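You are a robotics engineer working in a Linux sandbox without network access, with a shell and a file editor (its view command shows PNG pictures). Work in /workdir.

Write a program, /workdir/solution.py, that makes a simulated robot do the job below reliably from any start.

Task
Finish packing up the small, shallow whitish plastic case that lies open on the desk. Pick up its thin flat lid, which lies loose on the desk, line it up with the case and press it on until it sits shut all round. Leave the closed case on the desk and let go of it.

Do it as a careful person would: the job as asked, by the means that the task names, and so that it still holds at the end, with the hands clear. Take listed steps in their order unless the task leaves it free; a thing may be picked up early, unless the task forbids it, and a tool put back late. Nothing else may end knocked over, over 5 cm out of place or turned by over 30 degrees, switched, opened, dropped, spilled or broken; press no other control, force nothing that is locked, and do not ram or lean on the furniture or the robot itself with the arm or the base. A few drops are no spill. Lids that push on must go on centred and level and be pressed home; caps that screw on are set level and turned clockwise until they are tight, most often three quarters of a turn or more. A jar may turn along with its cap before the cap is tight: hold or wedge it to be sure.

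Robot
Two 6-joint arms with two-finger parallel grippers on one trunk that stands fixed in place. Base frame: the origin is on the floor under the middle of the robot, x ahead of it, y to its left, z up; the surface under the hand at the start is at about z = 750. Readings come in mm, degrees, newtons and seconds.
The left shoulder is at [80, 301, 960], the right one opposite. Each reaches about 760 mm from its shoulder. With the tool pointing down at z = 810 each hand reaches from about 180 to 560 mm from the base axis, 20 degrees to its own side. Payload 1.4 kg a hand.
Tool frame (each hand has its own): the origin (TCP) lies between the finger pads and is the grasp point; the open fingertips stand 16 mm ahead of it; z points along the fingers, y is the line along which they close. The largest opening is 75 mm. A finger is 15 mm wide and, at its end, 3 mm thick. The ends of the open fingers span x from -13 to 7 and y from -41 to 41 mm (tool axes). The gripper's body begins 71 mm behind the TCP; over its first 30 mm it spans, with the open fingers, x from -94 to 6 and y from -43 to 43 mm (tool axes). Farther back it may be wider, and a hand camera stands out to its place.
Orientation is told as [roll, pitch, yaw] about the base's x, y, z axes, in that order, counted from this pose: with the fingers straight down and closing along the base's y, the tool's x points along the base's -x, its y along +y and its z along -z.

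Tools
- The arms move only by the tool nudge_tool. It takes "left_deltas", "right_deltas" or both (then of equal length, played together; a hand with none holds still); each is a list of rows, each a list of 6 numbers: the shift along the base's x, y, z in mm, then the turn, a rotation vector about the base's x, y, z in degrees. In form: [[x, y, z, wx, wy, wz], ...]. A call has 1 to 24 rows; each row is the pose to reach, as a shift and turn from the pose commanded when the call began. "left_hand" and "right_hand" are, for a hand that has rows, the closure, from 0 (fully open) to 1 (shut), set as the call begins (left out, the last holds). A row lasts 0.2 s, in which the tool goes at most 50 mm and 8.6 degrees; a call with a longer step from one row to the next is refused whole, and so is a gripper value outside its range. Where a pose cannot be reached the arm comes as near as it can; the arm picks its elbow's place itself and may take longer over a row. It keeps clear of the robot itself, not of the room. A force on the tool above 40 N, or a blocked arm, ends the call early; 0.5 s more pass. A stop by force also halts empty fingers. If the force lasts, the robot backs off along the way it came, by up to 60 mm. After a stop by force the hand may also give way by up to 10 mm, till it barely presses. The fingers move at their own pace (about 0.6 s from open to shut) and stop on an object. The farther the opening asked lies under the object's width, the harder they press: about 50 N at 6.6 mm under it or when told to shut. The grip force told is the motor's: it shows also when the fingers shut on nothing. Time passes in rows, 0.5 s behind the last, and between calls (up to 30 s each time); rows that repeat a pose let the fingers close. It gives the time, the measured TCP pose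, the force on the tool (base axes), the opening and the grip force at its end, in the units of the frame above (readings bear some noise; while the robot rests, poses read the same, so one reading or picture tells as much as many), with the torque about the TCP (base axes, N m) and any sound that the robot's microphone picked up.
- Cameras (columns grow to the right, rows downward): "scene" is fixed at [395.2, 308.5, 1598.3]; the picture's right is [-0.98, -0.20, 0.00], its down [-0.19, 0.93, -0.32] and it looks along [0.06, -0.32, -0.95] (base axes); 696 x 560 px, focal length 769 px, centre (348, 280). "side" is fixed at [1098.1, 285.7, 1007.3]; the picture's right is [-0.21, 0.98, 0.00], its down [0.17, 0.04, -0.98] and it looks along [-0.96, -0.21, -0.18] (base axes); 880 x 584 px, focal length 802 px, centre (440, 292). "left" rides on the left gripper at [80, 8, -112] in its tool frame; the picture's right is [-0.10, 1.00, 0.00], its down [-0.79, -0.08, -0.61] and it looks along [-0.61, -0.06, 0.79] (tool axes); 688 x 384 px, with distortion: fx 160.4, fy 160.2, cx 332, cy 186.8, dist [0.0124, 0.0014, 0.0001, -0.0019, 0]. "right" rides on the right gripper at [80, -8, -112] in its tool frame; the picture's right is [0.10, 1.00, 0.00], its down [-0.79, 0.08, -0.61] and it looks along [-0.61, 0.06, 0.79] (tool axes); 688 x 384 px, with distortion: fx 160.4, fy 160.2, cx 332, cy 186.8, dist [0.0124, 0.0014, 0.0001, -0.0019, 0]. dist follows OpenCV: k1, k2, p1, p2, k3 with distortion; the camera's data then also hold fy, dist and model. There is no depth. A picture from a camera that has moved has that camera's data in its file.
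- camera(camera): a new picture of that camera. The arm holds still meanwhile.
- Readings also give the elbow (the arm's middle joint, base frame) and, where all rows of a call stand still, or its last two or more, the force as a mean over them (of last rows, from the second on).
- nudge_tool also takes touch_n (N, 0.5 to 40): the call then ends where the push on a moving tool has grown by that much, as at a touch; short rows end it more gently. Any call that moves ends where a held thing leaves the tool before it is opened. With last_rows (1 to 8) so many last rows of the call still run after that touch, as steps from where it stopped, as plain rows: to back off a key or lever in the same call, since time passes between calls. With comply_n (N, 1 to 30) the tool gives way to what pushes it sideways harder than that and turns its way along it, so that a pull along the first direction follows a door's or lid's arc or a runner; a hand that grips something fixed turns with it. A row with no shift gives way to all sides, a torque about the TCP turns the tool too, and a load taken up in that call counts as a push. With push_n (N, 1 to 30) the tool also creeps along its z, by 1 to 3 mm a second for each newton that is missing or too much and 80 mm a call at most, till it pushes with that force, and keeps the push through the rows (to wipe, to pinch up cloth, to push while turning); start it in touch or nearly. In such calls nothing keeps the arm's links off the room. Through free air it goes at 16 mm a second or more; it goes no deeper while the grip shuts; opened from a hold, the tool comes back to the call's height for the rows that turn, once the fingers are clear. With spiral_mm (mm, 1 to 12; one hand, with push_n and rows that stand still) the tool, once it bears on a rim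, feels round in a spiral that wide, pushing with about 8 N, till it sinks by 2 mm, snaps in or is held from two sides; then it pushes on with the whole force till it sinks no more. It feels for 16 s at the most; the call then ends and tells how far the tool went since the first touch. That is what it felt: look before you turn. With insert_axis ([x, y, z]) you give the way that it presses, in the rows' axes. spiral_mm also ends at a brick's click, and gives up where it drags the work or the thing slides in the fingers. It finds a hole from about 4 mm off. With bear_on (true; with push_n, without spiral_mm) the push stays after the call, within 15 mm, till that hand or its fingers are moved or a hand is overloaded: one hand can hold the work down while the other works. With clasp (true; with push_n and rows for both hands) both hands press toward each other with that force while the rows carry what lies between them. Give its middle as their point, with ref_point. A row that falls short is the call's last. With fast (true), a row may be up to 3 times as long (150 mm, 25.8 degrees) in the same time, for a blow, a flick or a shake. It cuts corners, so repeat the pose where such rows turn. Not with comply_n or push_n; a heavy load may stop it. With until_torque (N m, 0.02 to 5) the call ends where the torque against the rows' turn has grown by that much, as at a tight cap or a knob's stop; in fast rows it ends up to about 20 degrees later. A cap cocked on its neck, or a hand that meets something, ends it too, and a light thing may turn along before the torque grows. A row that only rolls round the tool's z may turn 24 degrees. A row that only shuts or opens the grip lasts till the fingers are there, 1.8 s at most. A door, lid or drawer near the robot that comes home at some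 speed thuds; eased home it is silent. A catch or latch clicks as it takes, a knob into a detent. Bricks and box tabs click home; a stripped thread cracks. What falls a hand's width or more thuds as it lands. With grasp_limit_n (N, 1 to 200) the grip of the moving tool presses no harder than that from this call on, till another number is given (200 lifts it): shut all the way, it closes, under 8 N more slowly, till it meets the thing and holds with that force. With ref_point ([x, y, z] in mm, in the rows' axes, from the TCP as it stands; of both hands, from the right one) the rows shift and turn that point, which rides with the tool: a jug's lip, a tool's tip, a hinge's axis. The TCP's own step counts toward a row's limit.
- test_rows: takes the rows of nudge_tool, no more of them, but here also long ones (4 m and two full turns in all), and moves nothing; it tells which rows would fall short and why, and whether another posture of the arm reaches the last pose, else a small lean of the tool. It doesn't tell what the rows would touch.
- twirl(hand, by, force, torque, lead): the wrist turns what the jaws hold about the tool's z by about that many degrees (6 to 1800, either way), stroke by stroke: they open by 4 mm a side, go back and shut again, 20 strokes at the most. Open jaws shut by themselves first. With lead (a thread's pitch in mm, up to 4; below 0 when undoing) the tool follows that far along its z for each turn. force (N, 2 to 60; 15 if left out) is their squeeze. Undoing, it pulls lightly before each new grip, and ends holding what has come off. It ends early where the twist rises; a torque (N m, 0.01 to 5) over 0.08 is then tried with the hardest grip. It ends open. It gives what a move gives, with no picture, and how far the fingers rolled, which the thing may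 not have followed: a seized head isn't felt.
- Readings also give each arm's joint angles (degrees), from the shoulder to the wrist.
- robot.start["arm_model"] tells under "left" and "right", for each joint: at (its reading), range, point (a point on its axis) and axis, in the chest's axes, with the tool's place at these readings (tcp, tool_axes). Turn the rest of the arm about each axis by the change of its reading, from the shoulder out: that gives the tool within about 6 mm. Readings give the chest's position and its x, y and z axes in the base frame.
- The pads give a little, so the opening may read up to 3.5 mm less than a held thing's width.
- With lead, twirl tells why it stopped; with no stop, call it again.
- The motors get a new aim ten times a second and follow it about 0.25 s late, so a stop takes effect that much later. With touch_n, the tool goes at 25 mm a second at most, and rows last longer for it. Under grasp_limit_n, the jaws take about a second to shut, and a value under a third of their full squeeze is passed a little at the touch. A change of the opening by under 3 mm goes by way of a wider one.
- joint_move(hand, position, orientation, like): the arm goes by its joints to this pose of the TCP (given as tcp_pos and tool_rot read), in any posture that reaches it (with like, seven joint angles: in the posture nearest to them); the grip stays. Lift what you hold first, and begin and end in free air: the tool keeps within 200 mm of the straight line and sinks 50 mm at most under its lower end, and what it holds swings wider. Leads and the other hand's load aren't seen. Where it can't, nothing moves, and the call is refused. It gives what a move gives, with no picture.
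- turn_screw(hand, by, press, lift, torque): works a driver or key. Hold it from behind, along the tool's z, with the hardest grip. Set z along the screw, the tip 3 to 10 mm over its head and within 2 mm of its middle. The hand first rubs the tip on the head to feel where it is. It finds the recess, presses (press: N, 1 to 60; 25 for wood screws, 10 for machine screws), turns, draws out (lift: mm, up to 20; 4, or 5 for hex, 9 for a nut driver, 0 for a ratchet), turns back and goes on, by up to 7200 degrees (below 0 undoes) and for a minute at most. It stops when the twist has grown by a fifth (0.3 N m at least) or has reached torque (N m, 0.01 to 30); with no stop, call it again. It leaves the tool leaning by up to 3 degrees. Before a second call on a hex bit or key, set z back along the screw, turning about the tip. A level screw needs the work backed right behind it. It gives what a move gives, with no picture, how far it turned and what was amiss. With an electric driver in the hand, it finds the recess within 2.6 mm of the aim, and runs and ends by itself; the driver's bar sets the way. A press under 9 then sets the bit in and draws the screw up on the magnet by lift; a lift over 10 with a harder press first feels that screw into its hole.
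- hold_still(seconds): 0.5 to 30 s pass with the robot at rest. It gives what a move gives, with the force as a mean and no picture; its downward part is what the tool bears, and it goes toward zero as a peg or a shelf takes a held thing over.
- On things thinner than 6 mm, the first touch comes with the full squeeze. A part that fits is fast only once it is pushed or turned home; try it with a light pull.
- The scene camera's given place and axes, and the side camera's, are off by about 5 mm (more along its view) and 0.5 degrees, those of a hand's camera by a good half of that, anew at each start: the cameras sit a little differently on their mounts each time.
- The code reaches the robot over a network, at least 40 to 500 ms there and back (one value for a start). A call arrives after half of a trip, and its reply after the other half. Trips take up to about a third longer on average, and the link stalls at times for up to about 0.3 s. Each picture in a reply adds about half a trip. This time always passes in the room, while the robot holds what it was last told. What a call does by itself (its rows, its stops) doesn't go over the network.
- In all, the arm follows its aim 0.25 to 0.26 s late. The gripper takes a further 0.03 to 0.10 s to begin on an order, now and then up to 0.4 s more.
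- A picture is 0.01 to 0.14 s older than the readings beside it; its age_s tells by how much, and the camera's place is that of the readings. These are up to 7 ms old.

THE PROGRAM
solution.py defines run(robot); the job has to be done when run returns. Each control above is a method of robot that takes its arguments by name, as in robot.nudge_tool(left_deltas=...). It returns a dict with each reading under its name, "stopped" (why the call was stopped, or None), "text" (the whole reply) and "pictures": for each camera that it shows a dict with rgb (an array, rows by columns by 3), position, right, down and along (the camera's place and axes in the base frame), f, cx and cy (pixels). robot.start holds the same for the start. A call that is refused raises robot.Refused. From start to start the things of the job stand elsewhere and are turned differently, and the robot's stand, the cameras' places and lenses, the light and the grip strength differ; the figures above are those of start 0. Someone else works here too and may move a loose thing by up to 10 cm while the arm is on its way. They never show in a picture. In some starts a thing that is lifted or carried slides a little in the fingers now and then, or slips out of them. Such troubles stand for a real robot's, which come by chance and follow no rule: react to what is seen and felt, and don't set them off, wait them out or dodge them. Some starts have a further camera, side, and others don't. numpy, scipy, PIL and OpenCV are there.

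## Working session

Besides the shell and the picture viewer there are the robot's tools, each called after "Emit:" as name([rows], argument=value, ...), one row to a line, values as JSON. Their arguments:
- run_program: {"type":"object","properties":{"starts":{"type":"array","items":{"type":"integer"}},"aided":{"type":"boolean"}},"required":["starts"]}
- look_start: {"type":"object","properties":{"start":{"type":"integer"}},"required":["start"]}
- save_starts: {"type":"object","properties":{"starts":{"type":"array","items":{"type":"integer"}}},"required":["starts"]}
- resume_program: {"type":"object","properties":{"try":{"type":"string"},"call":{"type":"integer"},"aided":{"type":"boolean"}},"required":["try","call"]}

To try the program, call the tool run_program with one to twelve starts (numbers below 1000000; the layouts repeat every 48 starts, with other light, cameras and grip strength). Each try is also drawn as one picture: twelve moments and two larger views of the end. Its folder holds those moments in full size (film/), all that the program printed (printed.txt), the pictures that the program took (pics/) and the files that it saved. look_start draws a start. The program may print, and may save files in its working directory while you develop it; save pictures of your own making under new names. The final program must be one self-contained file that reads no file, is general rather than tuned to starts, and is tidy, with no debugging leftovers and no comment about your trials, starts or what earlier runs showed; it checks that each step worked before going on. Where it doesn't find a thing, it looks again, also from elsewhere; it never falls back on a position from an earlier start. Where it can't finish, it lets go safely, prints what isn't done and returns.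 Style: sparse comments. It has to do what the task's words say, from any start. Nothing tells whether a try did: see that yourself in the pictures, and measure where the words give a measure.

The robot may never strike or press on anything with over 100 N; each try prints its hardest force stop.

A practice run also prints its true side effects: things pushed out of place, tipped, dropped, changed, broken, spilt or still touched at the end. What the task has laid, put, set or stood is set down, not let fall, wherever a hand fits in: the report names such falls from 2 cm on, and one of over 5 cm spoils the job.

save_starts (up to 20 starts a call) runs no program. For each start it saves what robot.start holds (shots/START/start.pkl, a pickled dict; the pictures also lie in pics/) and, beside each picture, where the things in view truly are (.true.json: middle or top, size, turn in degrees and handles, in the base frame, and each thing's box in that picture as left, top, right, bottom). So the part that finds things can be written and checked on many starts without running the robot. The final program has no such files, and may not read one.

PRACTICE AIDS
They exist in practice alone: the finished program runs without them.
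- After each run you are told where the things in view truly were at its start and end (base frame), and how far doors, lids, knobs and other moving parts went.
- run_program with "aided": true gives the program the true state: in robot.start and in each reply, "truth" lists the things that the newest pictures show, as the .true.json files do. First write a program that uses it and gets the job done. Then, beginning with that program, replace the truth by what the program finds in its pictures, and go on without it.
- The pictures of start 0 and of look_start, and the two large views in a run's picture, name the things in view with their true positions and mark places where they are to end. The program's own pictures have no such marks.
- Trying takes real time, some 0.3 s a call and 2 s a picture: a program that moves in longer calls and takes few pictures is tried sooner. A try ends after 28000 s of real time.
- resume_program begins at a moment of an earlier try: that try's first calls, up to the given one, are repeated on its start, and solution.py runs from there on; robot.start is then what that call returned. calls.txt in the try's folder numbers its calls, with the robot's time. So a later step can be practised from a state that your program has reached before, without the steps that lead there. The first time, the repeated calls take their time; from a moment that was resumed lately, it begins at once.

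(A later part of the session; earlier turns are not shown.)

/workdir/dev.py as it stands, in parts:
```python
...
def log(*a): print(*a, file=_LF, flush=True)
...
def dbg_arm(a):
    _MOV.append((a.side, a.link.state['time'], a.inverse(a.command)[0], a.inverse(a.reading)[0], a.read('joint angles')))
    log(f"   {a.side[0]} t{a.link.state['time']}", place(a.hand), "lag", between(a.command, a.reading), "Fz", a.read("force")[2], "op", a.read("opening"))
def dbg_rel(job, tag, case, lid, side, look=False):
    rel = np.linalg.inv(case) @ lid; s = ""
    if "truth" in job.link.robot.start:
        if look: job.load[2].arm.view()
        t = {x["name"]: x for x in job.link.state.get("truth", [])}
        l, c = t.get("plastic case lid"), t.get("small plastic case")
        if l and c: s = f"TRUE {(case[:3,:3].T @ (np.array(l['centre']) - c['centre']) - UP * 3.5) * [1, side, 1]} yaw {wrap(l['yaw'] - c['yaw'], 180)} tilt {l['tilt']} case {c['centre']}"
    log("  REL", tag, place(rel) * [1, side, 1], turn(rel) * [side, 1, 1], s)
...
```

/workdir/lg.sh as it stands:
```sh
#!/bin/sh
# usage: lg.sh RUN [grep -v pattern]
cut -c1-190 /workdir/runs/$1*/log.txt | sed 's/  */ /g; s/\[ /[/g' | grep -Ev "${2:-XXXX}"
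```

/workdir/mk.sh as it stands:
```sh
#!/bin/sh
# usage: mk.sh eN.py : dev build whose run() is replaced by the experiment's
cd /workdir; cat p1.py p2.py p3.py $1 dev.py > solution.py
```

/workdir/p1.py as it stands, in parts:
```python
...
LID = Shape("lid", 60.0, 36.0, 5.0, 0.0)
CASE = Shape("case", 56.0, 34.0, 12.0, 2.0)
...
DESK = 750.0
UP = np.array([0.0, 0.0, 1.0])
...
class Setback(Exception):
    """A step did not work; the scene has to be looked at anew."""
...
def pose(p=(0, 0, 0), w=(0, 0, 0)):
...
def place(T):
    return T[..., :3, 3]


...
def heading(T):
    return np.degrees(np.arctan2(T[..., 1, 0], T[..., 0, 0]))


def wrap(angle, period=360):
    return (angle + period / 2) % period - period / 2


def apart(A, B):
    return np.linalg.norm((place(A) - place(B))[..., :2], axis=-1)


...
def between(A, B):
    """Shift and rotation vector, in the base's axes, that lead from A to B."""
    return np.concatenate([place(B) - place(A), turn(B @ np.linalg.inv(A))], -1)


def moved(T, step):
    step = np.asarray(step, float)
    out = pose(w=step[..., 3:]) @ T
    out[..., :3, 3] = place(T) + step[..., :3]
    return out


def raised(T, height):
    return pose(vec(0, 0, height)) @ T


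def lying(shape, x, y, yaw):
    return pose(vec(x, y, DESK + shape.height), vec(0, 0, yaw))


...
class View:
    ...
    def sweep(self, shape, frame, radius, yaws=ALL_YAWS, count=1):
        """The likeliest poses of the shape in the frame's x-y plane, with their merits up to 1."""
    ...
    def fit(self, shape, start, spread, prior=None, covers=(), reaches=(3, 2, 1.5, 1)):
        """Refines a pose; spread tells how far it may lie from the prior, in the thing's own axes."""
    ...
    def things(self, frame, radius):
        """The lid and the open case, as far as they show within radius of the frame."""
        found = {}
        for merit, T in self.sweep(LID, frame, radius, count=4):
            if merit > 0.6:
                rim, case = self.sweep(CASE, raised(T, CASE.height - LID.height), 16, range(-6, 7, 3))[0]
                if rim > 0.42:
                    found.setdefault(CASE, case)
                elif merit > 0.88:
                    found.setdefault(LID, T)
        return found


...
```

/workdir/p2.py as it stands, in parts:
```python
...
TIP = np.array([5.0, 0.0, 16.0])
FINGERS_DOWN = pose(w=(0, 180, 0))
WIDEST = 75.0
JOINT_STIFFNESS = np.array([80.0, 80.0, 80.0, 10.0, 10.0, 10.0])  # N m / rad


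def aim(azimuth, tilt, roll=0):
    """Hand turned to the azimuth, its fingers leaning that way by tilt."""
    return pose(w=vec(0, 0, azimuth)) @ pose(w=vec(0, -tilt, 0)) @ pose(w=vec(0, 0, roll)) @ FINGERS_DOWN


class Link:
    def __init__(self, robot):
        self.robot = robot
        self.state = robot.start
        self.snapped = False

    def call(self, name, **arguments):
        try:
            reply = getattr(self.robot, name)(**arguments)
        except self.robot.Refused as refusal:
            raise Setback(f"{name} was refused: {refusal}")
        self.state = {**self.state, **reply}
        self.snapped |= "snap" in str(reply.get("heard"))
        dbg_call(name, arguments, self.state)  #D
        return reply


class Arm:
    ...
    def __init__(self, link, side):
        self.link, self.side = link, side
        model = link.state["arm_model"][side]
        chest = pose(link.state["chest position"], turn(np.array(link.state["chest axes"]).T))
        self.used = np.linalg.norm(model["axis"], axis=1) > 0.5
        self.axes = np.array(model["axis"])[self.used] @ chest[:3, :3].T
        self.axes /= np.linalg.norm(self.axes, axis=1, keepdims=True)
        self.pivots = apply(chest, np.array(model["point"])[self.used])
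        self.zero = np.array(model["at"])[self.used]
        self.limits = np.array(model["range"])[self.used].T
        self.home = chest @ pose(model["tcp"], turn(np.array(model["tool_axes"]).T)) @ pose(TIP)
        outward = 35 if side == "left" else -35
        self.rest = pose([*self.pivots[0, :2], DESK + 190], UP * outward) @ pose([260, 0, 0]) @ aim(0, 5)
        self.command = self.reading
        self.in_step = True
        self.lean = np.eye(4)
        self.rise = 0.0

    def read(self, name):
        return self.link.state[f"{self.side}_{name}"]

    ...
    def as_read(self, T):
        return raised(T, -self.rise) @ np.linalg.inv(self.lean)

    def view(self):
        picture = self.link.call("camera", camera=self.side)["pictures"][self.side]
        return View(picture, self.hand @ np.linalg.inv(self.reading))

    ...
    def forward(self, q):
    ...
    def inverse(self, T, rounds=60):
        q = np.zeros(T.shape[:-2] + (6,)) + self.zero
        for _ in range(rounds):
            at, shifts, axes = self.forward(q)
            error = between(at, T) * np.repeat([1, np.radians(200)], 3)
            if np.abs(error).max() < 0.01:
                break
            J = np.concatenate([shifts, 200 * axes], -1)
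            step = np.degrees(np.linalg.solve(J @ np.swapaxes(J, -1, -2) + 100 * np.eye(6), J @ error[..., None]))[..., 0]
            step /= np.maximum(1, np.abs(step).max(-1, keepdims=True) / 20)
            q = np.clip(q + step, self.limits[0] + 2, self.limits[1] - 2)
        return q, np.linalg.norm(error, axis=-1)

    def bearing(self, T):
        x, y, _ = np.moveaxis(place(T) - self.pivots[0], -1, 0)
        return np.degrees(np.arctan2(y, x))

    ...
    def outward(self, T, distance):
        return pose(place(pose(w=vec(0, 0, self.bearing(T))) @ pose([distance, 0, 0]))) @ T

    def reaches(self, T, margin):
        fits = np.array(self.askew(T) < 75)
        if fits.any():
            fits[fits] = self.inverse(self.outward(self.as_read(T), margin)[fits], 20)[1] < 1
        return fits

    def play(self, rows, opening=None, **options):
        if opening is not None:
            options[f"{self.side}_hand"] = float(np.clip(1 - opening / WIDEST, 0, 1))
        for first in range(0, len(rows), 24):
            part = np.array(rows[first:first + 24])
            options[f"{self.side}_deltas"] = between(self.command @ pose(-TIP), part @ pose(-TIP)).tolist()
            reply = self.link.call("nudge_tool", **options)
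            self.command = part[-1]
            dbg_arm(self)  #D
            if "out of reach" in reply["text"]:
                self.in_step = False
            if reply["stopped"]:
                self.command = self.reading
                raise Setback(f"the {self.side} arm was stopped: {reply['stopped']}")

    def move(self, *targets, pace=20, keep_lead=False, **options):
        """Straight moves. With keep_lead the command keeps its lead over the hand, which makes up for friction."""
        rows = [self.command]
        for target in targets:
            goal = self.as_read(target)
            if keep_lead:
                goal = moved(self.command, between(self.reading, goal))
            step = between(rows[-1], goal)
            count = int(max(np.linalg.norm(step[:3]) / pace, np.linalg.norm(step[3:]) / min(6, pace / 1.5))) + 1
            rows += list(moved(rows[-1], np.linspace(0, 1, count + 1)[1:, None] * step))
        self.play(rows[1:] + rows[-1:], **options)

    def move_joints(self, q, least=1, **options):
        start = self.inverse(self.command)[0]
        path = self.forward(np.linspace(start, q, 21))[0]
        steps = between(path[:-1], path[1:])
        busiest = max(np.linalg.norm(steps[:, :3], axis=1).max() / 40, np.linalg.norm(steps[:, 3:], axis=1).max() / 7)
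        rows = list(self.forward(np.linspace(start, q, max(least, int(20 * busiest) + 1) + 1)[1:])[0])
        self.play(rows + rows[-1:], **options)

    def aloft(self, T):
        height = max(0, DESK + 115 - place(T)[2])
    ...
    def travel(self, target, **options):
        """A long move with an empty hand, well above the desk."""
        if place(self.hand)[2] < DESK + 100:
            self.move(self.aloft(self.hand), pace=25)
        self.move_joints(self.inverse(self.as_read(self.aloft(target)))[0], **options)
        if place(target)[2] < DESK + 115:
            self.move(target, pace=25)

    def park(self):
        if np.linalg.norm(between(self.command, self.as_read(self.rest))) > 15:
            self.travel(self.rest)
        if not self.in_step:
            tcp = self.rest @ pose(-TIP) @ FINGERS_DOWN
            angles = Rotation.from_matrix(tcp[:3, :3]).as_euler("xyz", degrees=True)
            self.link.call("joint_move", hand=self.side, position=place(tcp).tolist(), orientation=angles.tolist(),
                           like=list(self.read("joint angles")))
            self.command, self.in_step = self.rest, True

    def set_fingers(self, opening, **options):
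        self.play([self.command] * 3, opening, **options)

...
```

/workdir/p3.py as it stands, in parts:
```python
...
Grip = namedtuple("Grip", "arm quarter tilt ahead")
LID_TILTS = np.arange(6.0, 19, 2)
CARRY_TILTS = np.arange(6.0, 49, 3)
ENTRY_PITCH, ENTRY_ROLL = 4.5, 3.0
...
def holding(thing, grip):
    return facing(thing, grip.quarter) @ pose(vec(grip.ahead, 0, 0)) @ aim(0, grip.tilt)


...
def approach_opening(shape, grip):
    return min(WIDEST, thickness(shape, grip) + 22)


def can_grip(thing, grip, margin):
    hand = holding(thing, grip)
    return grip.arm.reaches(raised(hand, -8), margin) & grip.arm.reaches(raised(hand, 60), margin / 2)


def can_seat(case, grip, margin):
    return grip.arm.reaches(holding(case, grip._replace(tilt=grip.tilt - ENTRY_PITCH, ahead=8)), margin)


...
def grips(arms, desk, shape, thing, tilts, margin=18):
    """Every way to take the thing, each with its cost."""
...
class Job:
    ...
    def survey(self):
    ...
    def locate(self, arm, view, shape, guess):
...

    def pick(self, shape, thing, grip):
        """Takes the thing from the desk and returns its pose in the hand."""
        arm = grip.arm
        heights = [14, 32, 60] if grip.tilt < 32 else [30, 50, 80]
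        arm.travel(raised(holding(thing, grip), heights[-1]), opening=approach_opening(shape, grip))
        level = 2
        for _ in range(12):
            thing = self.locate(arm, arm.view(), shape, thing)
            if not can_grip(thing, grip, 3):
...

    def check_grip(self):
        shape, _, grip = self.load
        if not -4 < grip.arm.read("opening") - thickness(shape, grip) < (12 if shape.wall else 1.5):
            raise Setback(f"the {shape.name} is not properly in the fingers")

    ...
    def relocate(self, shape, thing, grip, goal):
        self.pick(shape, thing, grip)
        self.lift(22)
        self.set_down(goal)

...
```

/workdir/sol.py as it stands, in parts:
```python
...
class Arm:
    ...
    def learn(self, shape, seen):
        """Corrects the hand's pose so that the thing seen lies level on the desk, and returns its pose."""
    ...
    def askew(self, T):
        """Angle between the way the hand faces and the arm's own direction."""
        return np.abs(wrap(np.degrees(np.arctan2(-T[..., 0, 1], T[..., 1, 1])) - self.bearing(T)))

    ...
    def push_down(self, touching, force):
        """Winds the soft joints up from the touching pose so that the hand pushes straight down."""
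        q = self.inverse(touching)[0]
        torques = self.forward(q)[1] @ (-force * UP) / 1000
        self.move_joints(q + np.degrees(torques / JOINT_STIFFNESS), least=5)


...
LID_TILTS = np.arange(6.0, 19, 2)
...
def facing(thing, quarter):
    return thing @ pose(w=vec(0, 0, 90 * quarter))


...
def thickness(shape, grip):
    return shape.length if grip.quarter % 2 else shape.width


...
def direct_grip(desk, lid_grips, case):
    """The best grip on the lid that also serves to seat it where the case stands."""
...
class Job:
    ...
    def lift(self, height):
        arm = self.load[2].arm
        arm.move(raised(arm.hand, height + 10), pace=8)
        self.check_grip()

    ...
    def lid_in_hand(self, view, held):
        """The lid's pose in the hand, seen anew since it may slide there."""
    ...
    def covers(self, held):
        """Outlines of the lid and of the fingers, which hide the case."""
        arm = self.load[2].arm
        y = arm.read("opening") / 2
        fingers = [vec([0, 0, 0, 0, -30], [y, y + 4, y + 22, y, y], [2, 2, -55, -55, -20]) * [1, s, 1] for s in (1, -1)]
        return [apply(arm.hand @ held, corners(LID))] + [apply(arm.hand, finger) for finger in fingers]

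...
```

```bash
cd /workdir && python3 - <<'E'
s=open('p1.py').read()
s=s.replace('''            if merit > 0.6:
                rim, case = self.sweep(CASE, raised(T, CASE.height - LID.height), 16, range(-6, 7, 3))[0]
                if rim > 0.42:
''','''            if merit > 0.8:
                rim, case = self.sweep(CASE, raised(T, CASE.height - LID.height), 16, range(-6, 7, 3))[0]
                if rim > 0.5:
''')
open('p1.py','w').write(s)
s=open('p2.py').read()
s=s.replace('''JOINT_STIFFNESS = np.array([80.0, 80.0, 80.0, 10.0, 10.0, 10.0])  # N m / rad
''','''JOINT_STIFFNESS = np.array([80.0, 80.0, 80.0, 10.0, 10.0, 10.0])  # N m / rad
JOINT_FRICTION = np.array([0.15, 0.9, 0.55, 0.45, 0.35, 0.3])  # how far each joint trails its command
LEAST_ELBOW_BEND = 28.0
''')
s=s.replace('''        self.limits = np.array(model["range"])[self.used].T
''','''        self.limits = np.array(model["range"])[self.used].T + [[2], [-2]]
        self.limits[0, 2] = LEAST_ELBOW_BEND
''')
s=s.replace("q = np.clip(q + step, self.limits[0] + 2, self.limits[1] - 2)","q = np.clip(q + step, *self.limits)")
s=s.replace("        self.in_step = True\n        self.lean","        self.lean")
i=s.index("    def play(");j=s.index("    def move_joints")
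s=s[:i]+'''    def play(self, rows, opening=None, **options):
        if opening is not None:
            options[f"{self.side}_hand"] = float(np.clip(1 - opening / WIDEST, 0, 1))
        rows = self.forward(self.inverse(np.array(rows))[0])[0]
        for first in range(0, len(rows), 24):
            part = rows[first:first + 24]
            options[f"{self.side}_deltas"] = between(self.command @ pose(-TIP), part @ pose(-TIP)).tolist()
            reply = self.link.call("nudge_tool", **options)
            self.command = part[-1]
            dbg_arm(self)  #D
            if reply["stopped"]:
                self.command = self.reading
                raise Setback(f"the {self.side} arm was stopped: {reply['stopped']}")

    def move(self, *targets, pace=20, keep_lead=False, **options):
        goals = [self.as_read(T) for T in targets]
        if keep_lead:
            goals = [moved(self.command, between(self.reading, goal)) for goal in goals]
        rows = list(line([self.command, *goals], pace))
        self.play(rows[1:] + rows[-1:], **options)

    def guide(self, *targets, pace=8, push=0.0):
        """A short exact move: the command leads each joint by its friction, and by enough to push straight down."""
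        q = self.inverse(line([self.reading, *map(self.as_read, targets)], pace))[0]
        lead = self.inverse(self.command)[0] - q[0] - self.windup(q[0], self.push)
        rows = []
        for at, step, force in zip(q[1:], np.diff(q, axis=0), np.linspace(self.push, push, len(q))[1:]):
            lead = np.clip(lead + 6 * step, -JOINT_FRICTION, JOINT_FRICTION)
            rows.append(self.forward(at + lead + self.windup(at, force))[0])
        self.play(rows + rows[-1:])
        self.push = push

    def windup(self, q, force):
        return np.degrees(self.forward(q)[1] @ (-force * UP) / 1000 / JOINT_STIFFNESS)

'''+s[j:]
i=s.index("    def park(");j=s.index("    def set_fingers")
s=s[:i]+'''    def park(self):
        if np.linalg.norm(between(self.command, self.as_read(self.rest))) > 15:
            self.travel(self.rest)
        if np.linalg.norm(between(self.command, self.reading)) > 9:
            self.command = self.reading
            self.move(self.rest)

'''+s[j:]
s=s.replace("        self.rise = 0.0\n","        self.rise = 0.0\n        self.push = 0.0\n")
s=s.replace('''class Link:''','''def line(poses, pace):
    rows = poses[:1]
    for goal in poses[1:]:
        step = between(rows[-1], goal)
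        count = int(max(np.linalg.norm(step[:3]) / pace, np.linalg.norm(step[3:]) / min(6, pace / 1.5))) + 1
        rows += list(moved(rows[-1], np.linspace(0, 1, count + 1)[1:, None] * step))
    return np.array(rows)


class Link:''')
open('p2.py','w').write(s)

s=open('p3.py').read()
s=s.replace("LID_TILTS = np.arange(6.0, 19, 2)\nCARRY_TILTS = np.arange(6.0, 49, 3)","LID_TILTS = np.arange(6.0, 27, 2)\nCARRY_TILTS = np.arange(6.0, 46, 3)\nSTEEPEST = 48.0")
i=s.index("    def pick(");j=s.index("    def check_grip")
s=s[:i]+'''    def hover(self, arm, shape, thing, goal, heights, opening):
        """Comes down over a thing in steps, looking before each. goal gives the hand's pose from the thing's."""
        arm.travel(raised(goal(thing), heights[-1]), opening=opening)
        level = 2
        for _ in range(12):
            thing = self.locate(arm, arm.view(), shape, thing)
            off = between(arm.hand, goal(thing))
            miss = np.hypot(*off[:2]) + abs(off[5])
            log("  off", off, "level", level)  #D
            if level == 0 and miss < 7:
                return thing
            if miss < 25:
                level = max(0, level - 1)
                arm.guide(raised(goal(thing), heights[level]), pace=12)
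            else:
                arm.move(raised(arm.hand, 35 if level < 2 else 0), raised(goal(thing), heights[2]))
                level = 2
        raise Setback(f"the hand does not settle over the {shape.name}")

    def pick(self, shape, thing, grip):
        """Takes the thing from the desk and returns its pose in the hand."""
        arm = grip.arm
        heights = [14, 32, 60] if grip.tilt < 32 else [30, 50, 80]
        thing = self.hover(arm, shape, thing, lambda T: holding(T, refit(T, grip)), heights,
                           approach_opening(shape, grip))
        grip = refit(thing, grip)
        arm.guide(raised(holding(thing, grip), -shape.height - 6), pace=6)
        log("  down", between(holding(thing, grip), arm.hand))  #D
        if place(arm.hand)[2] > DESK + 9:
            raise Setback(f"the fingers did not get down beside the {shape.name}")
        arm.set_fingers(0, grasp_limit_n=15 if shape.wall else 25)
        self.load = (shape, thing, grip)
        self.check_grip()
        return np.linalg.inv(arm.hand) @ thing

    def drag(self, shape, thing, distance):
        """Draws a thing that no grip reaches nearer, with the shut fingertips on its floor or top."""
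        arm = min(self.arms, key=lambda a: apart(thing, pose(a.pivots[0])))

        def goal(T):
            for tilt, roll in DRAG_LEANS:
                hand = arm.outward(pose(place(T)) @ aim(arm.bearing(T), tilt, roll), 6)
                if arm.reaches(hand, 4):
                    return hand
            raise Setback(f"the {shape.name} is out of reach")

        thing = self.hover(arm, shape, thing, goal, [25, 45, 70], 0)
        floor = raised(goal(thing), -shape.height + (shape.wall or shape.height))
        arm.guide(raised(floor, -5), pace=6)
        log("  down", between(floor, arm.hand))  #D
        if place(arm.hand)[2] < place(floor)[2] + 7:
            arm.guide(arm.outward(raised(arm.hand, -4), -distance), pace=5)
        arm.guide(raised(arm.hand, 40))

'''+s[j:]
s=s.replace('''def can_seat(''','''def refit(thing, grip):
    """The grip, leaning further if the thing turns out to lie farther off."""
    for tilt in np.arange(grip.tilt, min(grip.tilt + 10, STEEPEST) + 1):
        if can_grip(thing, grip._replace(tilt=tilt), 5):
            return grip._replace(tilt=tilt)
    raise Setback("the planned grip does not reach")


def can_seat(''')
s=s.replace("STEEPEST = 48.0","STEEPEST = 48.0\nDRAG_LEANS = [(44, 0), (49, 0), (52, 30), (56, 45), (60, 65)]  # tilt and roll")
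open('p3.py','w').write(s)
E
cat > e11.py <<'E'
def trial(a):
    rng=np.random.default_rng(1)
    for method in ('guide','keep'):
        E=[]
        for k in range(6):
            side=(-1)**k
            T=pose([400+rng.normal()*30,-60+rng.normal()*30,850])@aim(40+rng.normal()*10,8)
            F=pose(place(T),UP*heading(T@FINGERS_DOWN))
            def at(x,y,z): return F@pose([x,y*side,z])@np.linalg.inv(F)@T
            a.move(at(-9,60,30),pace=25); e=[]
            for p in((-6,24,24),(-3.5,9,17),(-2,3.5,12),(-1.5,1,7)):
                a.guide(at(*p),pace=8 if p[2]>8 else 3) if method=='guide' else a.move(at(*p),pace=8 if p[2]>8 else 3,keep_lead=True)
                e+=list(place(np.linalg.inv(F)@a.hand)*[1,side,1]-p)
            E.append(e)
        log('ERR',method);log(np.array(E))
def run(robot):
    job=Job(robot);desk=job.survey();case=desk.things[CASE];x,y=place(case)[:2]
    def carry(to):
        g=grips(job.arms,desk,CASE,case,CARRY_TILTS,10)[0][1]
        job.relocate(CASE,case,g,lying(CASE,*to,heading(case)-20))
    try:
        if x>700:
            job.drag(CASE,case,70);desk=job.survey();case=desk.things[CASE];carry((560,130))
        elif y>165:
            carry((500,60));desk=job.survey();case=desk.things[CASE];job.drag(CASE,case,30)
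        else:
            carry((340,-65))
    except Setback as s: log('SETBACK',s)
    for a in job.arms:a.park()
    trial(job.arms[1])
E
./mk.sh e11.py
```

```text
(no output)
```

Emit:
run_program(starts=[19,6,29], aided=true)

```text
start 19: the program ran to its end; ended at 137 s after 80 calls; force stops 0; side effects: card box was pushed out of place; picture: runs/018_start19/film.png
truly, at the start (base frame, mm): small plastic case middle [593.0, 156.0, 756.0], turned 60.0 degrees; plastic case lid middle [438.0, -85.0, 752.0], turned -135.0 degrees; pen middle [537.0, -255.0, 755.0], turned -65.0 degrees; stubby screwdriver middle [594.0, -184.0, 766.0], turned -25.0 degrees; right control key middle [673.0, -312.0, 775.0], slid to -0.0 (shut 0.0, open 4.0); menu key middle [688.0, -293.0, 775.0], slid to -0.0 (shut 0.0, open 4.0)
truly, at the end (base frame, mm): small plastic case middle [340.0, -74.0, 756.0], turned 41.0 degrees; plastic case lid middle [438.0, -85.0, 752.0], turned -135.0 degrees; stubby screwdriver middle [594.0, -184.0, 766.0], turned -25.0 degrees; pen middle [537.0, -255.0, 755.0], turned -65.0 degrees; right alt key middle [717.0, -255.0, 775.0], slid to -0.0 (shut 0.0, open 4.0); function key middle [703.0, -274.0, 775.0], slid to -0.0 (shut 0.0, open 4.0); space key middle [761.0, -199.0, 775.0], slid to -0.0 (shut 0.0, open 4.0); menu key middle [688.0, -293.0, 775.0], slid to -0.0 (shut 0.0, open 4.0); right control key middle [673.0, -312.0, 775.0], slid to -0.0 (shut 0.0, open 4.0); comma key middle [742.0, -254.0, 775.0], slid to -0.0 (shut 0.0, open 4.0); full stop key middle [731.0, -269.0, 775.0], slid to -0.0 (shut 0.0, open 4.0); m key middle [754.0, -239.0, 775.0], slid to -0.0 (shut 0.0, open 4.0);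 slash key middle [719.0, -284.0, 775.0], slid to -0.0 (shut 0.0, open 4.0); n key middle [766.0, -224.0, 775.0], slid to -0.0 (shut 0.0, open 4.0); left alt key middle [805.0, -143.0, 775.0], slid to -0.0 (shut 0.0, open 4.0); b key middle [777.0, -209.0, 775.0], slid to -0.0 (shut 0.0, open 4.0)
truly, parts that move: right control key slides from 0 (shut) to 4 (open) mm: -0 at the start, -0 to -0 on the way, -0 at the end; menu key slides from 0 (shut) to 4 (open) mm: -0 at the start, -0 to -0 on the way, -0 at the end; left control key slides from 0 (shut) to 4 (open) mm: -0 at the start, -0 to -0 on the way, -0 at the end; system key slides from 0 (shut) to 4 (open) mm: -0 at the start, -0 to -0 on the way, -0 at the end; left alt key slides from 0 (shut) to 4 (open) mm: -0 at the start, -0 to -0 on the way, -0 at the end; left shift key slides from 0 (shut) to 4 (open) mm: -0 at the start, -0 to -0 on the way, -0 at the end; z key slides from 0 (shut) to 4 (open) mm: -0 at the start, -0 to -0 on the way, -0 at the end; x key slides from 0 (shut) to 4 (open) mm: -0 at the start, -0 to -0 on the way, -0 at the end

start 6: the program ran to its end; ended at 153 s after 93 calls; force stops 0; side effects: none; picture: runs/018_start6/film.png
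truly, at the start (base frame, mm): small plastic case middle [589.0, 171.0, 756.0], turned 151.0 degrees; plastic case lid middle [474.0, -49.0, 752.0], turned -135.0 degrees; pen middle [573.0, -219.0, 755.0], turned -65.0 degrees; stubby screwdriver middle [629.0, -148.0, 766.0], turned -25.0 degrees
truly, at the end (base frame, mm): small plastic case middle [497.0, 67.0, 756.0], turned 127.0 degrees; plastic case lid middle [474.0, -49.0, 752.0], turned -135.0 degrees; stubby screwdriver middle [629.0, -148.0, 766.0], turned -25.0 degrees; pen middle [573.0, -219.0, 755.0], turned -65.0 degrees; menu key middle [723.0, -257.0, 775.0], slid to -0.0 (shut 0.0, open 4.0); function key middle [738.0, -239.0, 775.0], slid to -0.0 (shut 0.0, open 4.0); right control key middle [709.0, -276.0, 775.0], slid to -0.0 (shut 0.0, open 4.0); right alt key middle [753.0, -220.0, 775.0], slid to -0.0 (shut 0.0, open 4.0); right shift key middle [732.0, -277.0, 776.0], slid to -0.0 (shut 0.0, open 4.0); space key middle [796.0, -164.0, 775.0], slid to -0.0 (shut 0.0, open 4.0); slash key middle [754.0, -249.0, 775.0], slid to -0.0 (shut 0.0, open 4.0); full stop key middle [766.0, -234.0, 775.0], slid to -0.0 (shut 0.0, open 4.0); comma key middle [778.0, -219.0, 775.0], slid to -0.0 (shut 0.0, open 4.0); m key middle [789.0, -204.0, 775.0], slid to -0.0 (shut 0.0, open 4.0); n key middle [801.0, -189.0, 775.0], slid to -0.0 (shut 0.0, open 4.0); quote key middle [763.0, -268.0, 776.0], slid to -0.0 (shut 0.0, open 4.0)
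truly, parts that move: dock power button slides from 0 (shut) to 2 (open) mm: -0 at the start, -0 to -0 on the way, -0 at the end; dock copy button slides from 0 (shut) to 2 (open) mm: -0 at the start, -0 to -0 on the way, -0 at the end; left control key slides from 0 (shut) to 4 (open) mm: -0 at the start, -0 to -0 on the way, -0 at the end; system key slides from 0 (shut) to 4 (open) mm: -0 at the start, -0 to -0 on the way, -0 at the end; left alt key slides from 0 (shut) to 4 (open) mm: -0 at the start, -0 to -0 on the way, -0 at the end; left shift key slides from 0 (shut) to 4 (open) mm: -0 at the start, -0 to -0 on the way, -0 at the end; z key slides from 0 (shut) to 4 (open) mm: -0 at the start, -0 to -0 on the way, -0 at the end; space key slides from 0 (shut) to 4 (open) mm: -0 at the start, -0 to -0 on the way, -0 at the end

start 29: the program ran to its end; ended at 116 s after 68 calls; force stops 0; side effects: none; picture: runs/018_start29/film.png
truly, at the start (base frame, mm): small plastic case middle [735.0, 58.0, 756.0], turned -106.0 degrees; plastic case lid middle [509.0, -14.0, 752.0], turned -135.0 degrees; pen middle [608.0, -184.0, 755.0], turned -65.0 degrees; stubby screwdriver middle [665.0, -113.0, 766.0], turned -25.0 degrees; computer mouse middle [686.0, -361.0, 769.0], turned -129.0 degrees; right control key middle [744.0, -241.0, 775.0], slid to -0.0 (shut 0.0, open 4.0); menu key middle [759.0, -222.0, 775.0], slid to -0.0 (shut 0.0, open 4.0); cereal bowl middle [566.0, -509.0, 784.0], turned -135.0 degrees; kitchen scale tare button middle [218.0, -537.0, 769.0], slid to -0.0 (shut 0.0, open 2.0); kitchen scale middle [318.0, -559.0, 759.0], turned -135.0 degrees; function key middle [773.0, -203.0, 775.0], slid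 to -0.0 (shut 0.0, open 4.0); right shift key middle [768.0, -241.0, 776.0], slid to -0.0 (shut 0.0, open 4.0)
truly, at the end (base frame, mm): small plastic case middle [735.0, 58.0, 756.0], turned -106.0 degrees; plastic case lid middle [509.0, -14.0, 752.0], turned -135.0 degrees; pen middle [608.0, -184.0, 755.0], turned -65.0 degrees; stubby screwdriver middle [665.0, -113.0, 766.0], turned -25.0 degrees; right control key middle [744.0, -241.0, 775.0], slid to -0.0 (shut 0.0, open 4.0); menu key middle [759.0, -222.0, 775.0], slid to -0.0 (shut 0.0, open 4.0); function key middle [773.0, -203.0, 775.0], slid to -0.0 (shut 0.0, open 4.0); right alt key middle [788.0, -185.0, 775.0], slid to -0.0 (shut 0.0, open 4.0); right shift key middle [768.0, -241.0, 776.0], slid to -0.0 (shut 0.0, open 4.0); slash key middle [790.0, -213.0, 775.0], slid to -0.0 (shut 0.0, open 4.0); full stop key middle [801.0, -198.0, 775.0], slid to -0.0 (shut 0.0, open 4.0); comma key middle [813.0, -183.0, 775.0], slid to -0.0 (shut 0.0, open 4.0); space key middle [832.0, -129.0, 775.0], slid to -0.0 (shut 0.0, open 4.0); enter key middle [780.0, -257.0, 776.0], slid to -0.0 (shut 0.0, open 4.0); m key middle [825.0, -168.0, 775.0], slid to -0.0 (shut 0.0, open 4.0); quote key middle [799.0, -232.0, 776.0], slid to -0.0 (shut 0.0, open 4.0)
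truly, parts that move: right control key slides from 0 (shut) to 4 (open) mm: -0 at the start, -0 to -0 on the way, -0 at the end; menu key slides from 0 (shut) to 4 (open) mm: -0 at the start, -0 to -0 on the way, -0 at the end; kitchen scale tare button slides from 0 (shut) to 2 (open) mm: -0 at the start, -0 to -0 on the way, -0 at the end; function key slides from 0 (shut) to 4 (open) mm: -0 at the start, -0 to -0 on the way, -0 at the end; right shift key slides from 0 (shut) to 4 (open) mm: -0 at the start, -0 to -0 on the way, -0 at the end; dock copy button slides from 0 (shut) to 2 (open) mm: -0 at the start, -0 to -0 on the way, -0 at the end; dock power button slides from 0 (shut) to 2 (open) mm: -0 at the start, -0 to -0 on the way, -0 at the end; system key slides from 0 (shut) to 4 (open) mm: -0 at the start, -0 to -0 on the way, -0 at the end
```

```bash
cd /workdir && for s in 19 6; do ./lg.sh 018_start$s '\[pic|^ [lr] t| off ' | cut -c1-150; done; ./lg.sh 018_start29 '\[pic|^ r t' | cut -c1-130
```

```text
survey {'lid': array([437.7, -75.2, 755. , 45. ]), 'case': array([592.3, 161.9, 762. , 60. ])}
 sight case rough 0.76 q 0.99 [586.8 160.9 758.2] [2.2 3.8 58. ]
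 sight case rough 0.75 q 0.99 [591.5 161.9 762.9] [-0.5 0.8 57.3]
 sight case rough 0.73 q 0.9 [591.6 161.7 761.1] [-0.2 -0.8 58.4]
 down [-2.4 -0.8 -10.5 0.1 0.6 0. ]
ERR guide
[[1.1 0.8 -0.6 1.7 1. 0.3 1.6 -0.8 0. -2.1 0.7 -5.1]
 [-0.5 0.9 -0.3 -2. 0.7 -3. -0.1 -0.3 -1.4 -1.5 0.4 -2.7]
 [0.4 1.8 -2. 1. 1.2 -1.6 -0.8 0.2 -2.5 -1.1 1.4 -2.6]
 [0.1 -0.5 1.2 -0.9 -1. -2.8 -0.5 -1.3 -1.2 -1.2 0.5 -2.5]
 [-0.8 0. -0.4 -0.4 -0.4 -2.2 -0.7 0.1 -1.7 -2.3 0.4 -3.9]
 [-1.1 -0.7 -3.5 1.9 -0.3 -1.7 -1.5 -1.2 -4.1 1.8 -1. -1.9]]
ERR keep
[[-1.1 -0.2 1.3 1.7 -0.3 6.2 0.2 0.3 1.3 -1.1 -0.4 -1.1]
 [0.7 2.9 0.1 -1.3 -2.4 -4.2 -0.6 0.7 0.8 2.1 -0.9 3.4]
 [-0.3 1.5 0.3 0.6 -1.6 4.2 1.3 0.2 0.9 -0.8 -0. -1. ]
 [1.5 4.2 4.5 0.7 -1.8 -1.8 1. 0.1 1.8 -0.8 -0.3 -0.1]
 [-1.9 -1.8 -1.3 0.3 0.2 1.3 2.8 -0.6 3.2 0.3 0.6 -0.5]
 [-1.7 2.6 -3.9 1.5 -1.2 3.7 0.2 0.2 -0.7 0.7 -0.2 1.9]]
survey {'lid': array([470.9, -50.4, 755. , 45. ]), 'case': array([586.3, 167.7, 762. , 147. ])}
 sight case rough 0.77 q 0.98 [591.7 165.5 762.2] [0.6 0.1 151.1]
 sight case rough 0.43 q 0.87 [591.4 166.1 762.8] [0.6 0. 151. ]
 sight case rough 0.55 q 0.91 [592.7 166.8 762.4] [-0.5 -0.4 151. ]
 down [-0. -0.5 -12.9 -0. 0.2 -0.2]
survey {'lid': array([470.9, -50.4, 755. , 45. ]), 'case': array([494.6, 64.4, 762. , 127. ])}
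 sight case rough 0.96 q 1.0 [503.8 61.2 761. ] [-1. 0.1 127.4]
 sight case rough 0.93 q 1.0 [503.4 61.5 762.5] [-0.1 0.2 127.3]
 sight case rough 0.87 q 1.0 [503.1 61.8 762. ] [0.3 0.2 127.3]
 down [2.6 -3.5 0.1 -0.7 -0.8 0.1]
ERR guide
[[-0.2 -0.4 -1.8 3.6 -0.3 0.1 -0.7 -0. -2.6 1.8 0.5 -0.5]
 [-0.5 0.6 0.1 -1.5 0.4 -4.6 0.1 0.3 -2.4 -0.9 1.1 -1. ]
 [0.3 1.6 -2.4 1.3 0.9 -1.4 0.8 -0.1 -2.2 -0.1 1.1 -0.7]
 [0.7 -1. -0.2 -0.4 -0.1 -0.2 -0.3 -0.8 -2.7 -1.2 0.7 -2.4]
 [-1.8 -0.4 1.7 -2.4 -0. -3.5 2.4 0.1 -1.2 -0.8 1.6 -1.6]
 [-0.2 0.8 -3.4 -1.7 0.7 -2.8 0.8 0.9 -2.4 0. 1.2 -0.6]]
ERR keep
[[0.2 1.9 2.2 0.6 -1.1 2.4 1.9 -0.1 1.5 1.1 1.3 0.9]
 [-0.2 2.1 -6.2 0. -0.8 -2.4 -0.8 1.2 -0.8 0. -0.8 1.5]
 [-0.4 2.8 1.8 2.8 -1.2 4.3 -0.9 -0.6 -0.7 1. 1.4 0.4]
 [0.7 6.1 -0.7 0.2 -1.5 0.1 -0.3 -1.4 0.9 0.4 0.3 2.4]
 [0.2 -0.8 0.5 -0.5 -1. 1.1 -1. -0.3 -1.9 3.1 -0.1 2.8]
 [-5.6 0.6 -11.5 0.1 -0.8 -1.9 0.5 0.7 1. -0.6 0.4 4. ]]
 l t2.5 [273.3 449.4 936.7] lag [0.4 0.1 -3.3 0. 0.5 0.5] Fz 0.6 op 74.9
survey {'lid': array([512.6, -8.7, 755. , 45. ]), 'case': array([739.8, 68.1, 762. , 75. ])}
 l t13.2 [730.6 76.1 870.3] lag [0.7 4.6 5.3 0.1 -0.2 0. ] Fz 1.1 op 0.0
 l t14.5 [746.5 70.3 839.3] lag [1. 4.1 7.3 0. -0.4 -0. ] Fz 0.8 op 0.0
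 sight case rough 0.95 q 1.0 [739.4 50.4 759.6] [-0. 3.2 77.6]
SETBACK the case is out of reach
 l t17.0 [738.2 74.3 855.2] lag [2.3 0.5 -9.8 0.2 0.7 0.1] Fz -1.9 op 0.0
 l t21.5 [276.6 449.2 939.8] lag [3.7 -0.2 -0.2 -0. -0.3 0.3] Fz 0.2 op 0.0
ERR guide
[[4.5 -0.3 0.9 -1.9 1.7 -4.9 1.8 1.4 -1.7 -0.2 0.3 -1.4]
 [-0.4 -0.8 0.6 -0.9 0.5 -3.1 -0.8 -0.6 -2.8 -0.2 0.8 -1.8]
 [3.2 0.9 -1.4 -0.9 2. -2.6 1.3 1.4 -1.3 -0.8 1.5 -3.4]
 [0.6 0.4 -0.4 0.4 -0.1 1.5 -0.5 0.2 -1.6 0.4 -1.6 -0.4]
 [-1.1 0.6 -0.3 -3.3 0.3 -4.2 1.1 0.3 -1.6 -0.3 1.6 -4.3]
 [0.5 0.3 -3.1 1.2 0.1 -0.5 1. 0.4 -0.2 0.6 0.9 1. ]]
ERR keep
[[-0.7 1.7 0.7 0.8 -0.7 7. 0. -1.1 0. -1.5 1.4 -1. ]
 [1.9 4.2 0.5 -2.6 -0.1 -5.9 -0.9 -1.2 -1.6 1.9 1.2 3.3]
 [-1. -0.7 0.3 2.7 -1.4 4.7 -1.5 0.9 0.2 0.5 -0.3 0.5]
 [3. 3. 4.2 -0.8 -1.3 -0.5 -0.3 0.2 0.6 -1. 0.9 -1.6]
 [-0.4 0.7 -0.2 0.9 -0.9 1. 1. -0.7 0.7 1.3 0.2 0.8]
 [-4.4 2.5 -13.6 0.9 -0.4 1.1 0.4 0.1 -1.6 -1.7 0.4 3.4]]
```

```bash
cd /workdir
cat > e12.py <<'E'
def run(robot):
    job=Job(robot);job.step();desk=job.survey();lid,case=desk.things[LID],desk.things[CASE]
    grip=direct_grip(desk,grips(job.arms,desk,LID,lid,LID_TILTS),case);arm=grip.arm
    held=job.pick(LID,lid,grip);job.lift(22)
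    case=min([facing(case,0),facing(case,2)],key=lambda T: arm.askew(holding(T,grip)))
    for a0,b0,pitch,roll,dx,dy in((8,0,4.5,0,12,0),(-9,0,4.5,0,-5,0),(8,0,9,0,12,0),(-3,0,-9,0,-12,0),(3,0,4.5,0,12,0),(-3,0,-4.5,0,-12,0),(-6,0,9,0,12,0),(-8,0,0,0,-12,0),(-6,0,4.5,0,12,0),(0,5,0,6,0,-12),(0,-2.5,0,-6,0,12)):
        def hand_for(x,y,h):
            return facing(facing(case,grip.quarter)@pose([x,y,h],[roll,pitch,0]),-grip.quarter)@np.linalg.inv(held)
        arm.move(hand_for(-9,-60,30));view=arm.view();held=job.lid_in_hand(view,held);case=job.locate(arm,view,CASE,case)
        arm.guide(hand_for(-a0,b0-8,22));arm.guide(hand_for(-a0,b0,15))
        arm.guide(hand_for(-a0,b0,4+abs(pitch)*.5+abs(roll)*.3),pace=3,push=2.5)
        log('TRIAL',a0,b0,pitch,roll,dx,dy)
        C=facing(case,grip.quarter)
        dbg_rel(job,'land',C,facing(arm.hand@held,grip.quarter),1,True)
        for k in range(2):
            arm.guide(pose(C[:3,0]*dx/2+C[:3,1]*dy/2)@arm.hand,pace=2,push=2.5)
            dbg_rel(job,'slid',C,facing(arm.hand@held,grip.quarter),1,True)
        arm.guide(raised(arm.hand,22))
E
./mk.sh e12.py
```

```text
(no output)
```

Emit:
run_program(starts=[25], aided=true)

```text
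start 25: the program ran to its end; ended at 236 s after 152 calls; force stops 0; side effects: card box/cap is still touched; picture: runs/019_start25/film.png
truly, at the start (base frame, mm): small plastic case middle [513.0, 47.0, 756.0], turned 156.0 degrees; plastic case lid middle [474.0, -49.0, 752.0], turned -135.0 degrees; pen middle [573.0, -219.0, 755.0], turned -65.0 degrees; stubby screwdriver middle [629.0, -148.0, 766.0], turned -25.0 degrees
truly, at the end (base frame, mm): small plastic case middle [379.0, -22.0, 756.0], turned 176.0 degrees; plastic case lid middle [378.0, -26.0, 788.0], turned 178.0 degrees; stubby screwdriver middle [629.0, -148.0, 766.0], turned -25.0 degrees; pen middle [573.0, -219.0, 755.0], turned -65.0 degrees; right control key middle [709.0, -276.0, 775.0], slid to -0.0 (shut 0.0, open 4.0); menu key middle [723.0, -258.0, 775.0], slid to -0.0 (shut 0.0, open 4.0); function key middle [738.0, -239.0, 775.0], slid to -0.0 (shut 0.0, open 4.0); right alt key middle [752.0, -220.0, 775.0], slid to -0.0 (shut 0.0, open 4.0); right shift key middle [732.0, -277.0, 776.0], slid to -0.0 (shut 0.0, open 4.0); slash key middle [754.0, -249.0, 775.0], slid to -0.0 (shut 0.0, open 4.0); full stop key middle [766.0, -234.0, 775.0], slid to -0.0 (shut 0.0, open 4.0); space key middle [796.0, -164.0, 775.0], slid to -0.0 (shut 0.0, open 4.0); comma key middle [778.0, -219.0, 775.0], slid to -0.0 (shut 0.0, open 4.0); m key middle [789.0, -204.0, 775.0], slid to -0.0 (shut 0.0, open 4.0)
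truly, parts that move: kitchen scale tare button slides from 0 (shut) to 2 (open) mm: -0 at the start, -0 to -0 on the way, -0 at the end; dock power button slides from 0 (shut) to 2 (open) mm: -0 at the start, -0 to -0 on the way, -0 at the end; dock copy button slides from 0 (shut) to 2 (open) mm: -0 at the start, -0 to -0 on the way, -0 at the end; space key slides from 0 (shut) to 4 (open) mm: -0 at the start, -0 to -0 on the way, -0 at the end; right alt key slides from 0 (shut) to 4 (open) mm: -0 at the start, -0 to -0 on the way, -0 at the end; left alt key slides from 0 (shut) to 4 (open) mm: -0 at the start, -0 to -0 on the way, -0 at the end; function key slides from 0 (shut) to 4 (open) mm: -0 at the start, -0 to -0 on the way, -0 at the end; system key slides from 0 (shut) to 4 (open) mm: -0 at the start, -0 to -0 on the way, -0 at the end
```

```bash
cd /workdir && ./lg.sh 019 'XX' | grep -E 'TRIAL|REL|direct|reloc|!!' | cut -c1-150
```

```text
relocate left (2, np.float64(15.0), np.float64(-0.0)) [380. -40. 762.] 179.12418837496335
TRIAL 8 0 4.5 0 12 0
 REL land [-5.3 1.2 5.7] [0.1 3.9 -0.2] TRUE [-6. 0.2 5.5] yaw 0.0 tilt 5 case [382.0, -26.0, 756.0]
 REL slid [-3.1 0.1 5.7] [-0.4 4.5 -0.2] TRUE [-5. 0.1 6.5] yaw 0.0 tilt 6 case [382.0, -26.0, 756.0]
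 REL slid [0.3 0.1 5.9] [-0.5 4.9 -0. ] TRUE [-3. 0.1 6.5] yaw 0.0 tilt 6 case [384.0, -26.0, 756.0]
TRIAL -9 0 4.5 0 -5 0
 REL land [9. -1.7 6.2] [-0.2 4.7 0.1] TRUE [6.9 -2.2 6.5] yaw 0.0 tilt 6 case [386.0, -25.0, 757.0]
 REL slid [8.3 -0.4 6.1] [0.2 4.1 -0.1] TRUE [6.9 -2.2 7.5] yaw 0.0 tilt 5 case [386.0, -25.0, 756.0]
 REL slid [8.4 -0.3 6.1] [0.2 4. -0.1] TRUE [6.9 -2.2 7.5] yaw 0.0 tilt 5 case [386.0, -25.0, 756.0]
TRIAL 8 0 9 0 12 0
 REL land [-6.1 -0. 7.5] [0.1 8.5 0. ] TRUE [-7. -0.8 8.5] yaw 0.0 tilt 10 case [385.0, -25.0, 756.0]
 REL slid [-3.7 -1.3 8.3] [-0.4 9.3 -0.1] TRUE [-6. -0.8 8.5] yaw 0.0 tilt 11 case [385.0, -25.0, 756.0]
 REL slid [-2. -1.3 8.6] [-0.8 9.8 0.1] TRUE [-5. -0.8 9.5] yaw 0.0 tilt 11 case [386.0, -25.0, 756.0]
TRIAL -3 0 -9 0 -12 0
 REL land [1.1 -1.4 6.6] [-0.3 -9. -0.1] TRUE [3. -2. 7.5] yaw 0.0 tilt 6 case [385.0, -26.0, 756.0]
 REL slid [-0.5 -1.4 7.3] [0.2 -9.9 -0.4] TRUE [2. -2. 7.5] yaw -1.0 tilt 6 case [385.0, -26.0, 756.0]
 REL slid [-2.4 -1.6 7.8] [0.4 -10.7 -0.5] TRUE [1. -2. 7.5] yaw -1.0 tilt 7 case [384.0, -26.0, 756.0]
TRIAL 3 0 4.5 0 12 0
 REL land [-1.3 -2.2 6.4] [-0.3 4.1 -0.2] TRUE [-2. -4. 7.5] yaw 0.0 tilt 6 case [383.0, -26.0, 756.0]
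 REL slid [0.8 -3.5 7.2] [-1. 5. -0.2] TRUE [-1. -4. 7.5] yaw 0.0 tilt 7 case [383.0, -26.0, 756.0]
 REL slid [2.3 -3.7 7. ] [-1.2 5.4 -0. ] TRUE [-0. -4. 7.5] yaw 0.0 tilt 7 case [383.0, -26.0, 756.0]
TRIAL -3 0 -4.5 0 -12 0
 REL land [2.5 -2. 6.3] [-0.3 -4.3 0. ] TRUE [4. -4. 6.5] yaw 0.0 tilt 3 case [383.0, -26.0, 756.0]
 REL slid [0. -1.9 7.2] [-0.1 -4.9 -0. ] TRUE [2. -4. 6.5] yaw -1.0 tilt 3 case [382.0, -26.0, 756.0]
 REL slid [-2.3 -2.2 7. ] [-0.1 -5.5 -0. ] TRUE [2. -4. 6.5] yaw 0.0 tilt 4 case [380.0, -26.0, 756.0]
TRIAL -6 0 9 0 12 0
 REL land [7.9 -0.2 9.6] [0.1 8.8 0.1] TRUE [7. -2. 8.5] yaw 0.0 tilt 10 case [380.0, -26.0, 756.0]
 REL slid [11.7 -1.1 10. ] [-0.4 9.3 0.2] TRUE [8. -2.1 5.5] yaw 0.0 tilt 11 case [382.0, -26.0, 760.0]
 REL slid [13. -1.3 10. ] [-0.7 10. 0.2] TRUE [9. -1.1 4.5] yaw 0.0 tilt 11 case [382.0, -26.0, 761.0]
TRIAL -8 0 0 0 -12 0
 REL land [7.9 -0.4 6.1] [-0.2 0.2 0.2] TRUE [9. -2.1 5.5] yaw -1.0 tilt 1 case [381.0, -27.0, 756.0]
 REL slid [6.6 -0.2 6.4] [0.5 -0.7 -0.1] TRUE [8. -3.1 5.5] yaw -1.0 tilt 1 case [381.0, -26.0, 756.0]
 REL slid [4.7 -0.3 6.2] [0.9 -1.4 -0.1] TRUE [8. -3.1 5.5] yaw -1.0 tilt 1 case [379.0, -26.0, 756.0]
TRIAL -6 0 4.5 0 12 0
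 REL land [8.1 1.7 7.1] [0.2 3.8 -0. ] TRUE [9. -0.2 6.5] yaw -1.0 tilt 5 case [379.0, -26.0, 756.0]
 REL slid [10.7 0.5 7.7] [-0.3 4.4 -0.2] TRUE [9. -0.2 7.5] yaw -1.0 tilt 6 case [379.0, -26.0, 756.0]
 REL slid [13.2 0.3 7.9] [-0.7 4.8 -0.1] TRUE [11. -0.2 4.5] yaw -1.0 tilt 6 case [380.0, -26.0, 759.0]
TRIAL 0 5 0 6 0 -12
 REL land [-0.1 3.7 7.7] [5.6 -0.1 0.1] TRUE [0. 2. 7.5] yaw 0.0 tilt 6 case [380.0, -26.0, 756.0]
 REL slid [1.2 1.1 8.3] [5.9 -0.6 0.2] TRUE [0. 2. 5.5] yaw 0.0 tilt 6 case [380.0, -27.0, 758.0]
 REL slid [1.4 0.2 8.5] [6.7 -0.5 0.2] TRUE [0. 2. 6.5] yaw 0.0 tilt 7 case [380.0, -27.0, 758.0]
TRIAL 0 -2.5 0 -6 0 12
 REL land [0.3 -4. 5.6] [-6.1 0.1 -0.2] TRUE [-1.1 -6. 5.5] yaw 0.0 tilt 6 case [380.0, -25.0, 756.0]
 REL slid [-0.4 -1. 6.2] [-6.5 0.3 -0.4] TRUE [-1.1 -5. 5.5] yaw 1.0 tilt 7 case [380.0, -24.0, 756.0]
 REL slid [-0.5 0.7 6.7] [-7. 0.6 -0.8] TRUE [-0.1 -5. 6.5] yaw 2.0 tilt 7 case [379.0, -23.0, 756.0]
```

```bash
cd /workdir
cat > e13.py <<'E'
def tr(job,arm,tag,C):
    arm.view()
    t={x["name"]:x for x in job.link.state.get("truth",[])};l,c=t.get("plastic case lid"),t.get("small plastic case")
    log('TR',tag,'hand',place(np.linalg.inv(C)@arm.hand),*( (C[:3,:3].T@(np.array(l['centre'])-c['centre'])-UP*3.5,'yaw',wrap(l['yaw']-c['yaw'],180),'tilt',l['tilt'],c['centre']) if l and c else (l and (l['centre'],l['tilt']),c and c['centre'])))
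def run(robot):
    job=Job(robot);job.step();desk=job.survey();lid,case=desk.things[LID],desk.things[CASE]
    grip=direct_grip(desk,grips(job.arms,desk,LID,lid,LID_TILTS),case);arm=grip.arm
    held=job.pick(LID,lid,grip);job.lift(22);grip=job.load[2];log('grip',grip[1:])
    case=min([facing(case,0),facing(case,2)],key=lambda T: arm.askew(holding(T,grip)))
    def hand_for(x,y,h):
        return facing(facing(case,grip.quarter)@pose([x,y,h]),-grip.quarter)@np.linalg.inv(held)
    arm.move(hand_for(-9,-60,30));view=arm.view();held=job.lid_in_hand(view,held);case=job.locate(arm,view,CASE,case)
    arm.guide(hand_for(0,-20,22));view=arm.view();held=job.lid_in_hand(view,held)
    seen,q=view.fit(CASE,case,[1.5,1.5,.7,.3,.3,.7],covers=job.covers(held),reaches=(4,2,1))
    if q>.45: case=arm.learn(CASE,seen)
    arm.guide(hand_for(4.5,2.5,13))
    arm.guide(hand_for(4.5,2.5,2),pace=3,push=1)
    C=facing(case,grip.quarter);tr(job,arm,'land',C)
    w=thickness(LID,grip)
    arm.set_fingers(w+12);tr(job,arm,'open',C)
    def at(x,y,z): return C@pose([x,y,z])@aim(0,grip.tilt)
    arm.guide(at(-2,0,-5),pace=3);tr(job,arm,'low',C)
    arm.guide(at(-2,10,-5),pace=2);tr(job,arm,'sweep+',C)
    arm.guide(at(-2,-10,-5),pace=2);tr(job,arm,'sweep-',C)
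    arm.guide(at(-2,-3,-5),at(-2,-3,20),pace=5)
    arm.set_fingers(20);far=96-w
    arm.guide(at(far/2+15,-3,20),at(far/2+15,-3,-3),pace=6);tr(job,arm,'behind',C)
    arm.guide(at(far/2-7,-3,-3),pace=2);tr(job,arm,'pulled',C)
    arm.guide(at(far/2+3,-3,0),at(far/2+3,-3,22),at(-5,-3,22),pace=6);tr(job,arm,'over',C)
    arm.guide(at(-5,-3,0),pace=3);tr(job,arm,'touch',C)
    touching=arm.reading
    for f in(8,15,22): arm.push_down(touching,f);tr(job,arm,f'press{f}',C)
    arm.push_down(touching,3);arm.guide(raised(arm.hand,30));tr(job,arm,'end',C)
E
./mk.sh e13.py
```

```text
(no output)
```

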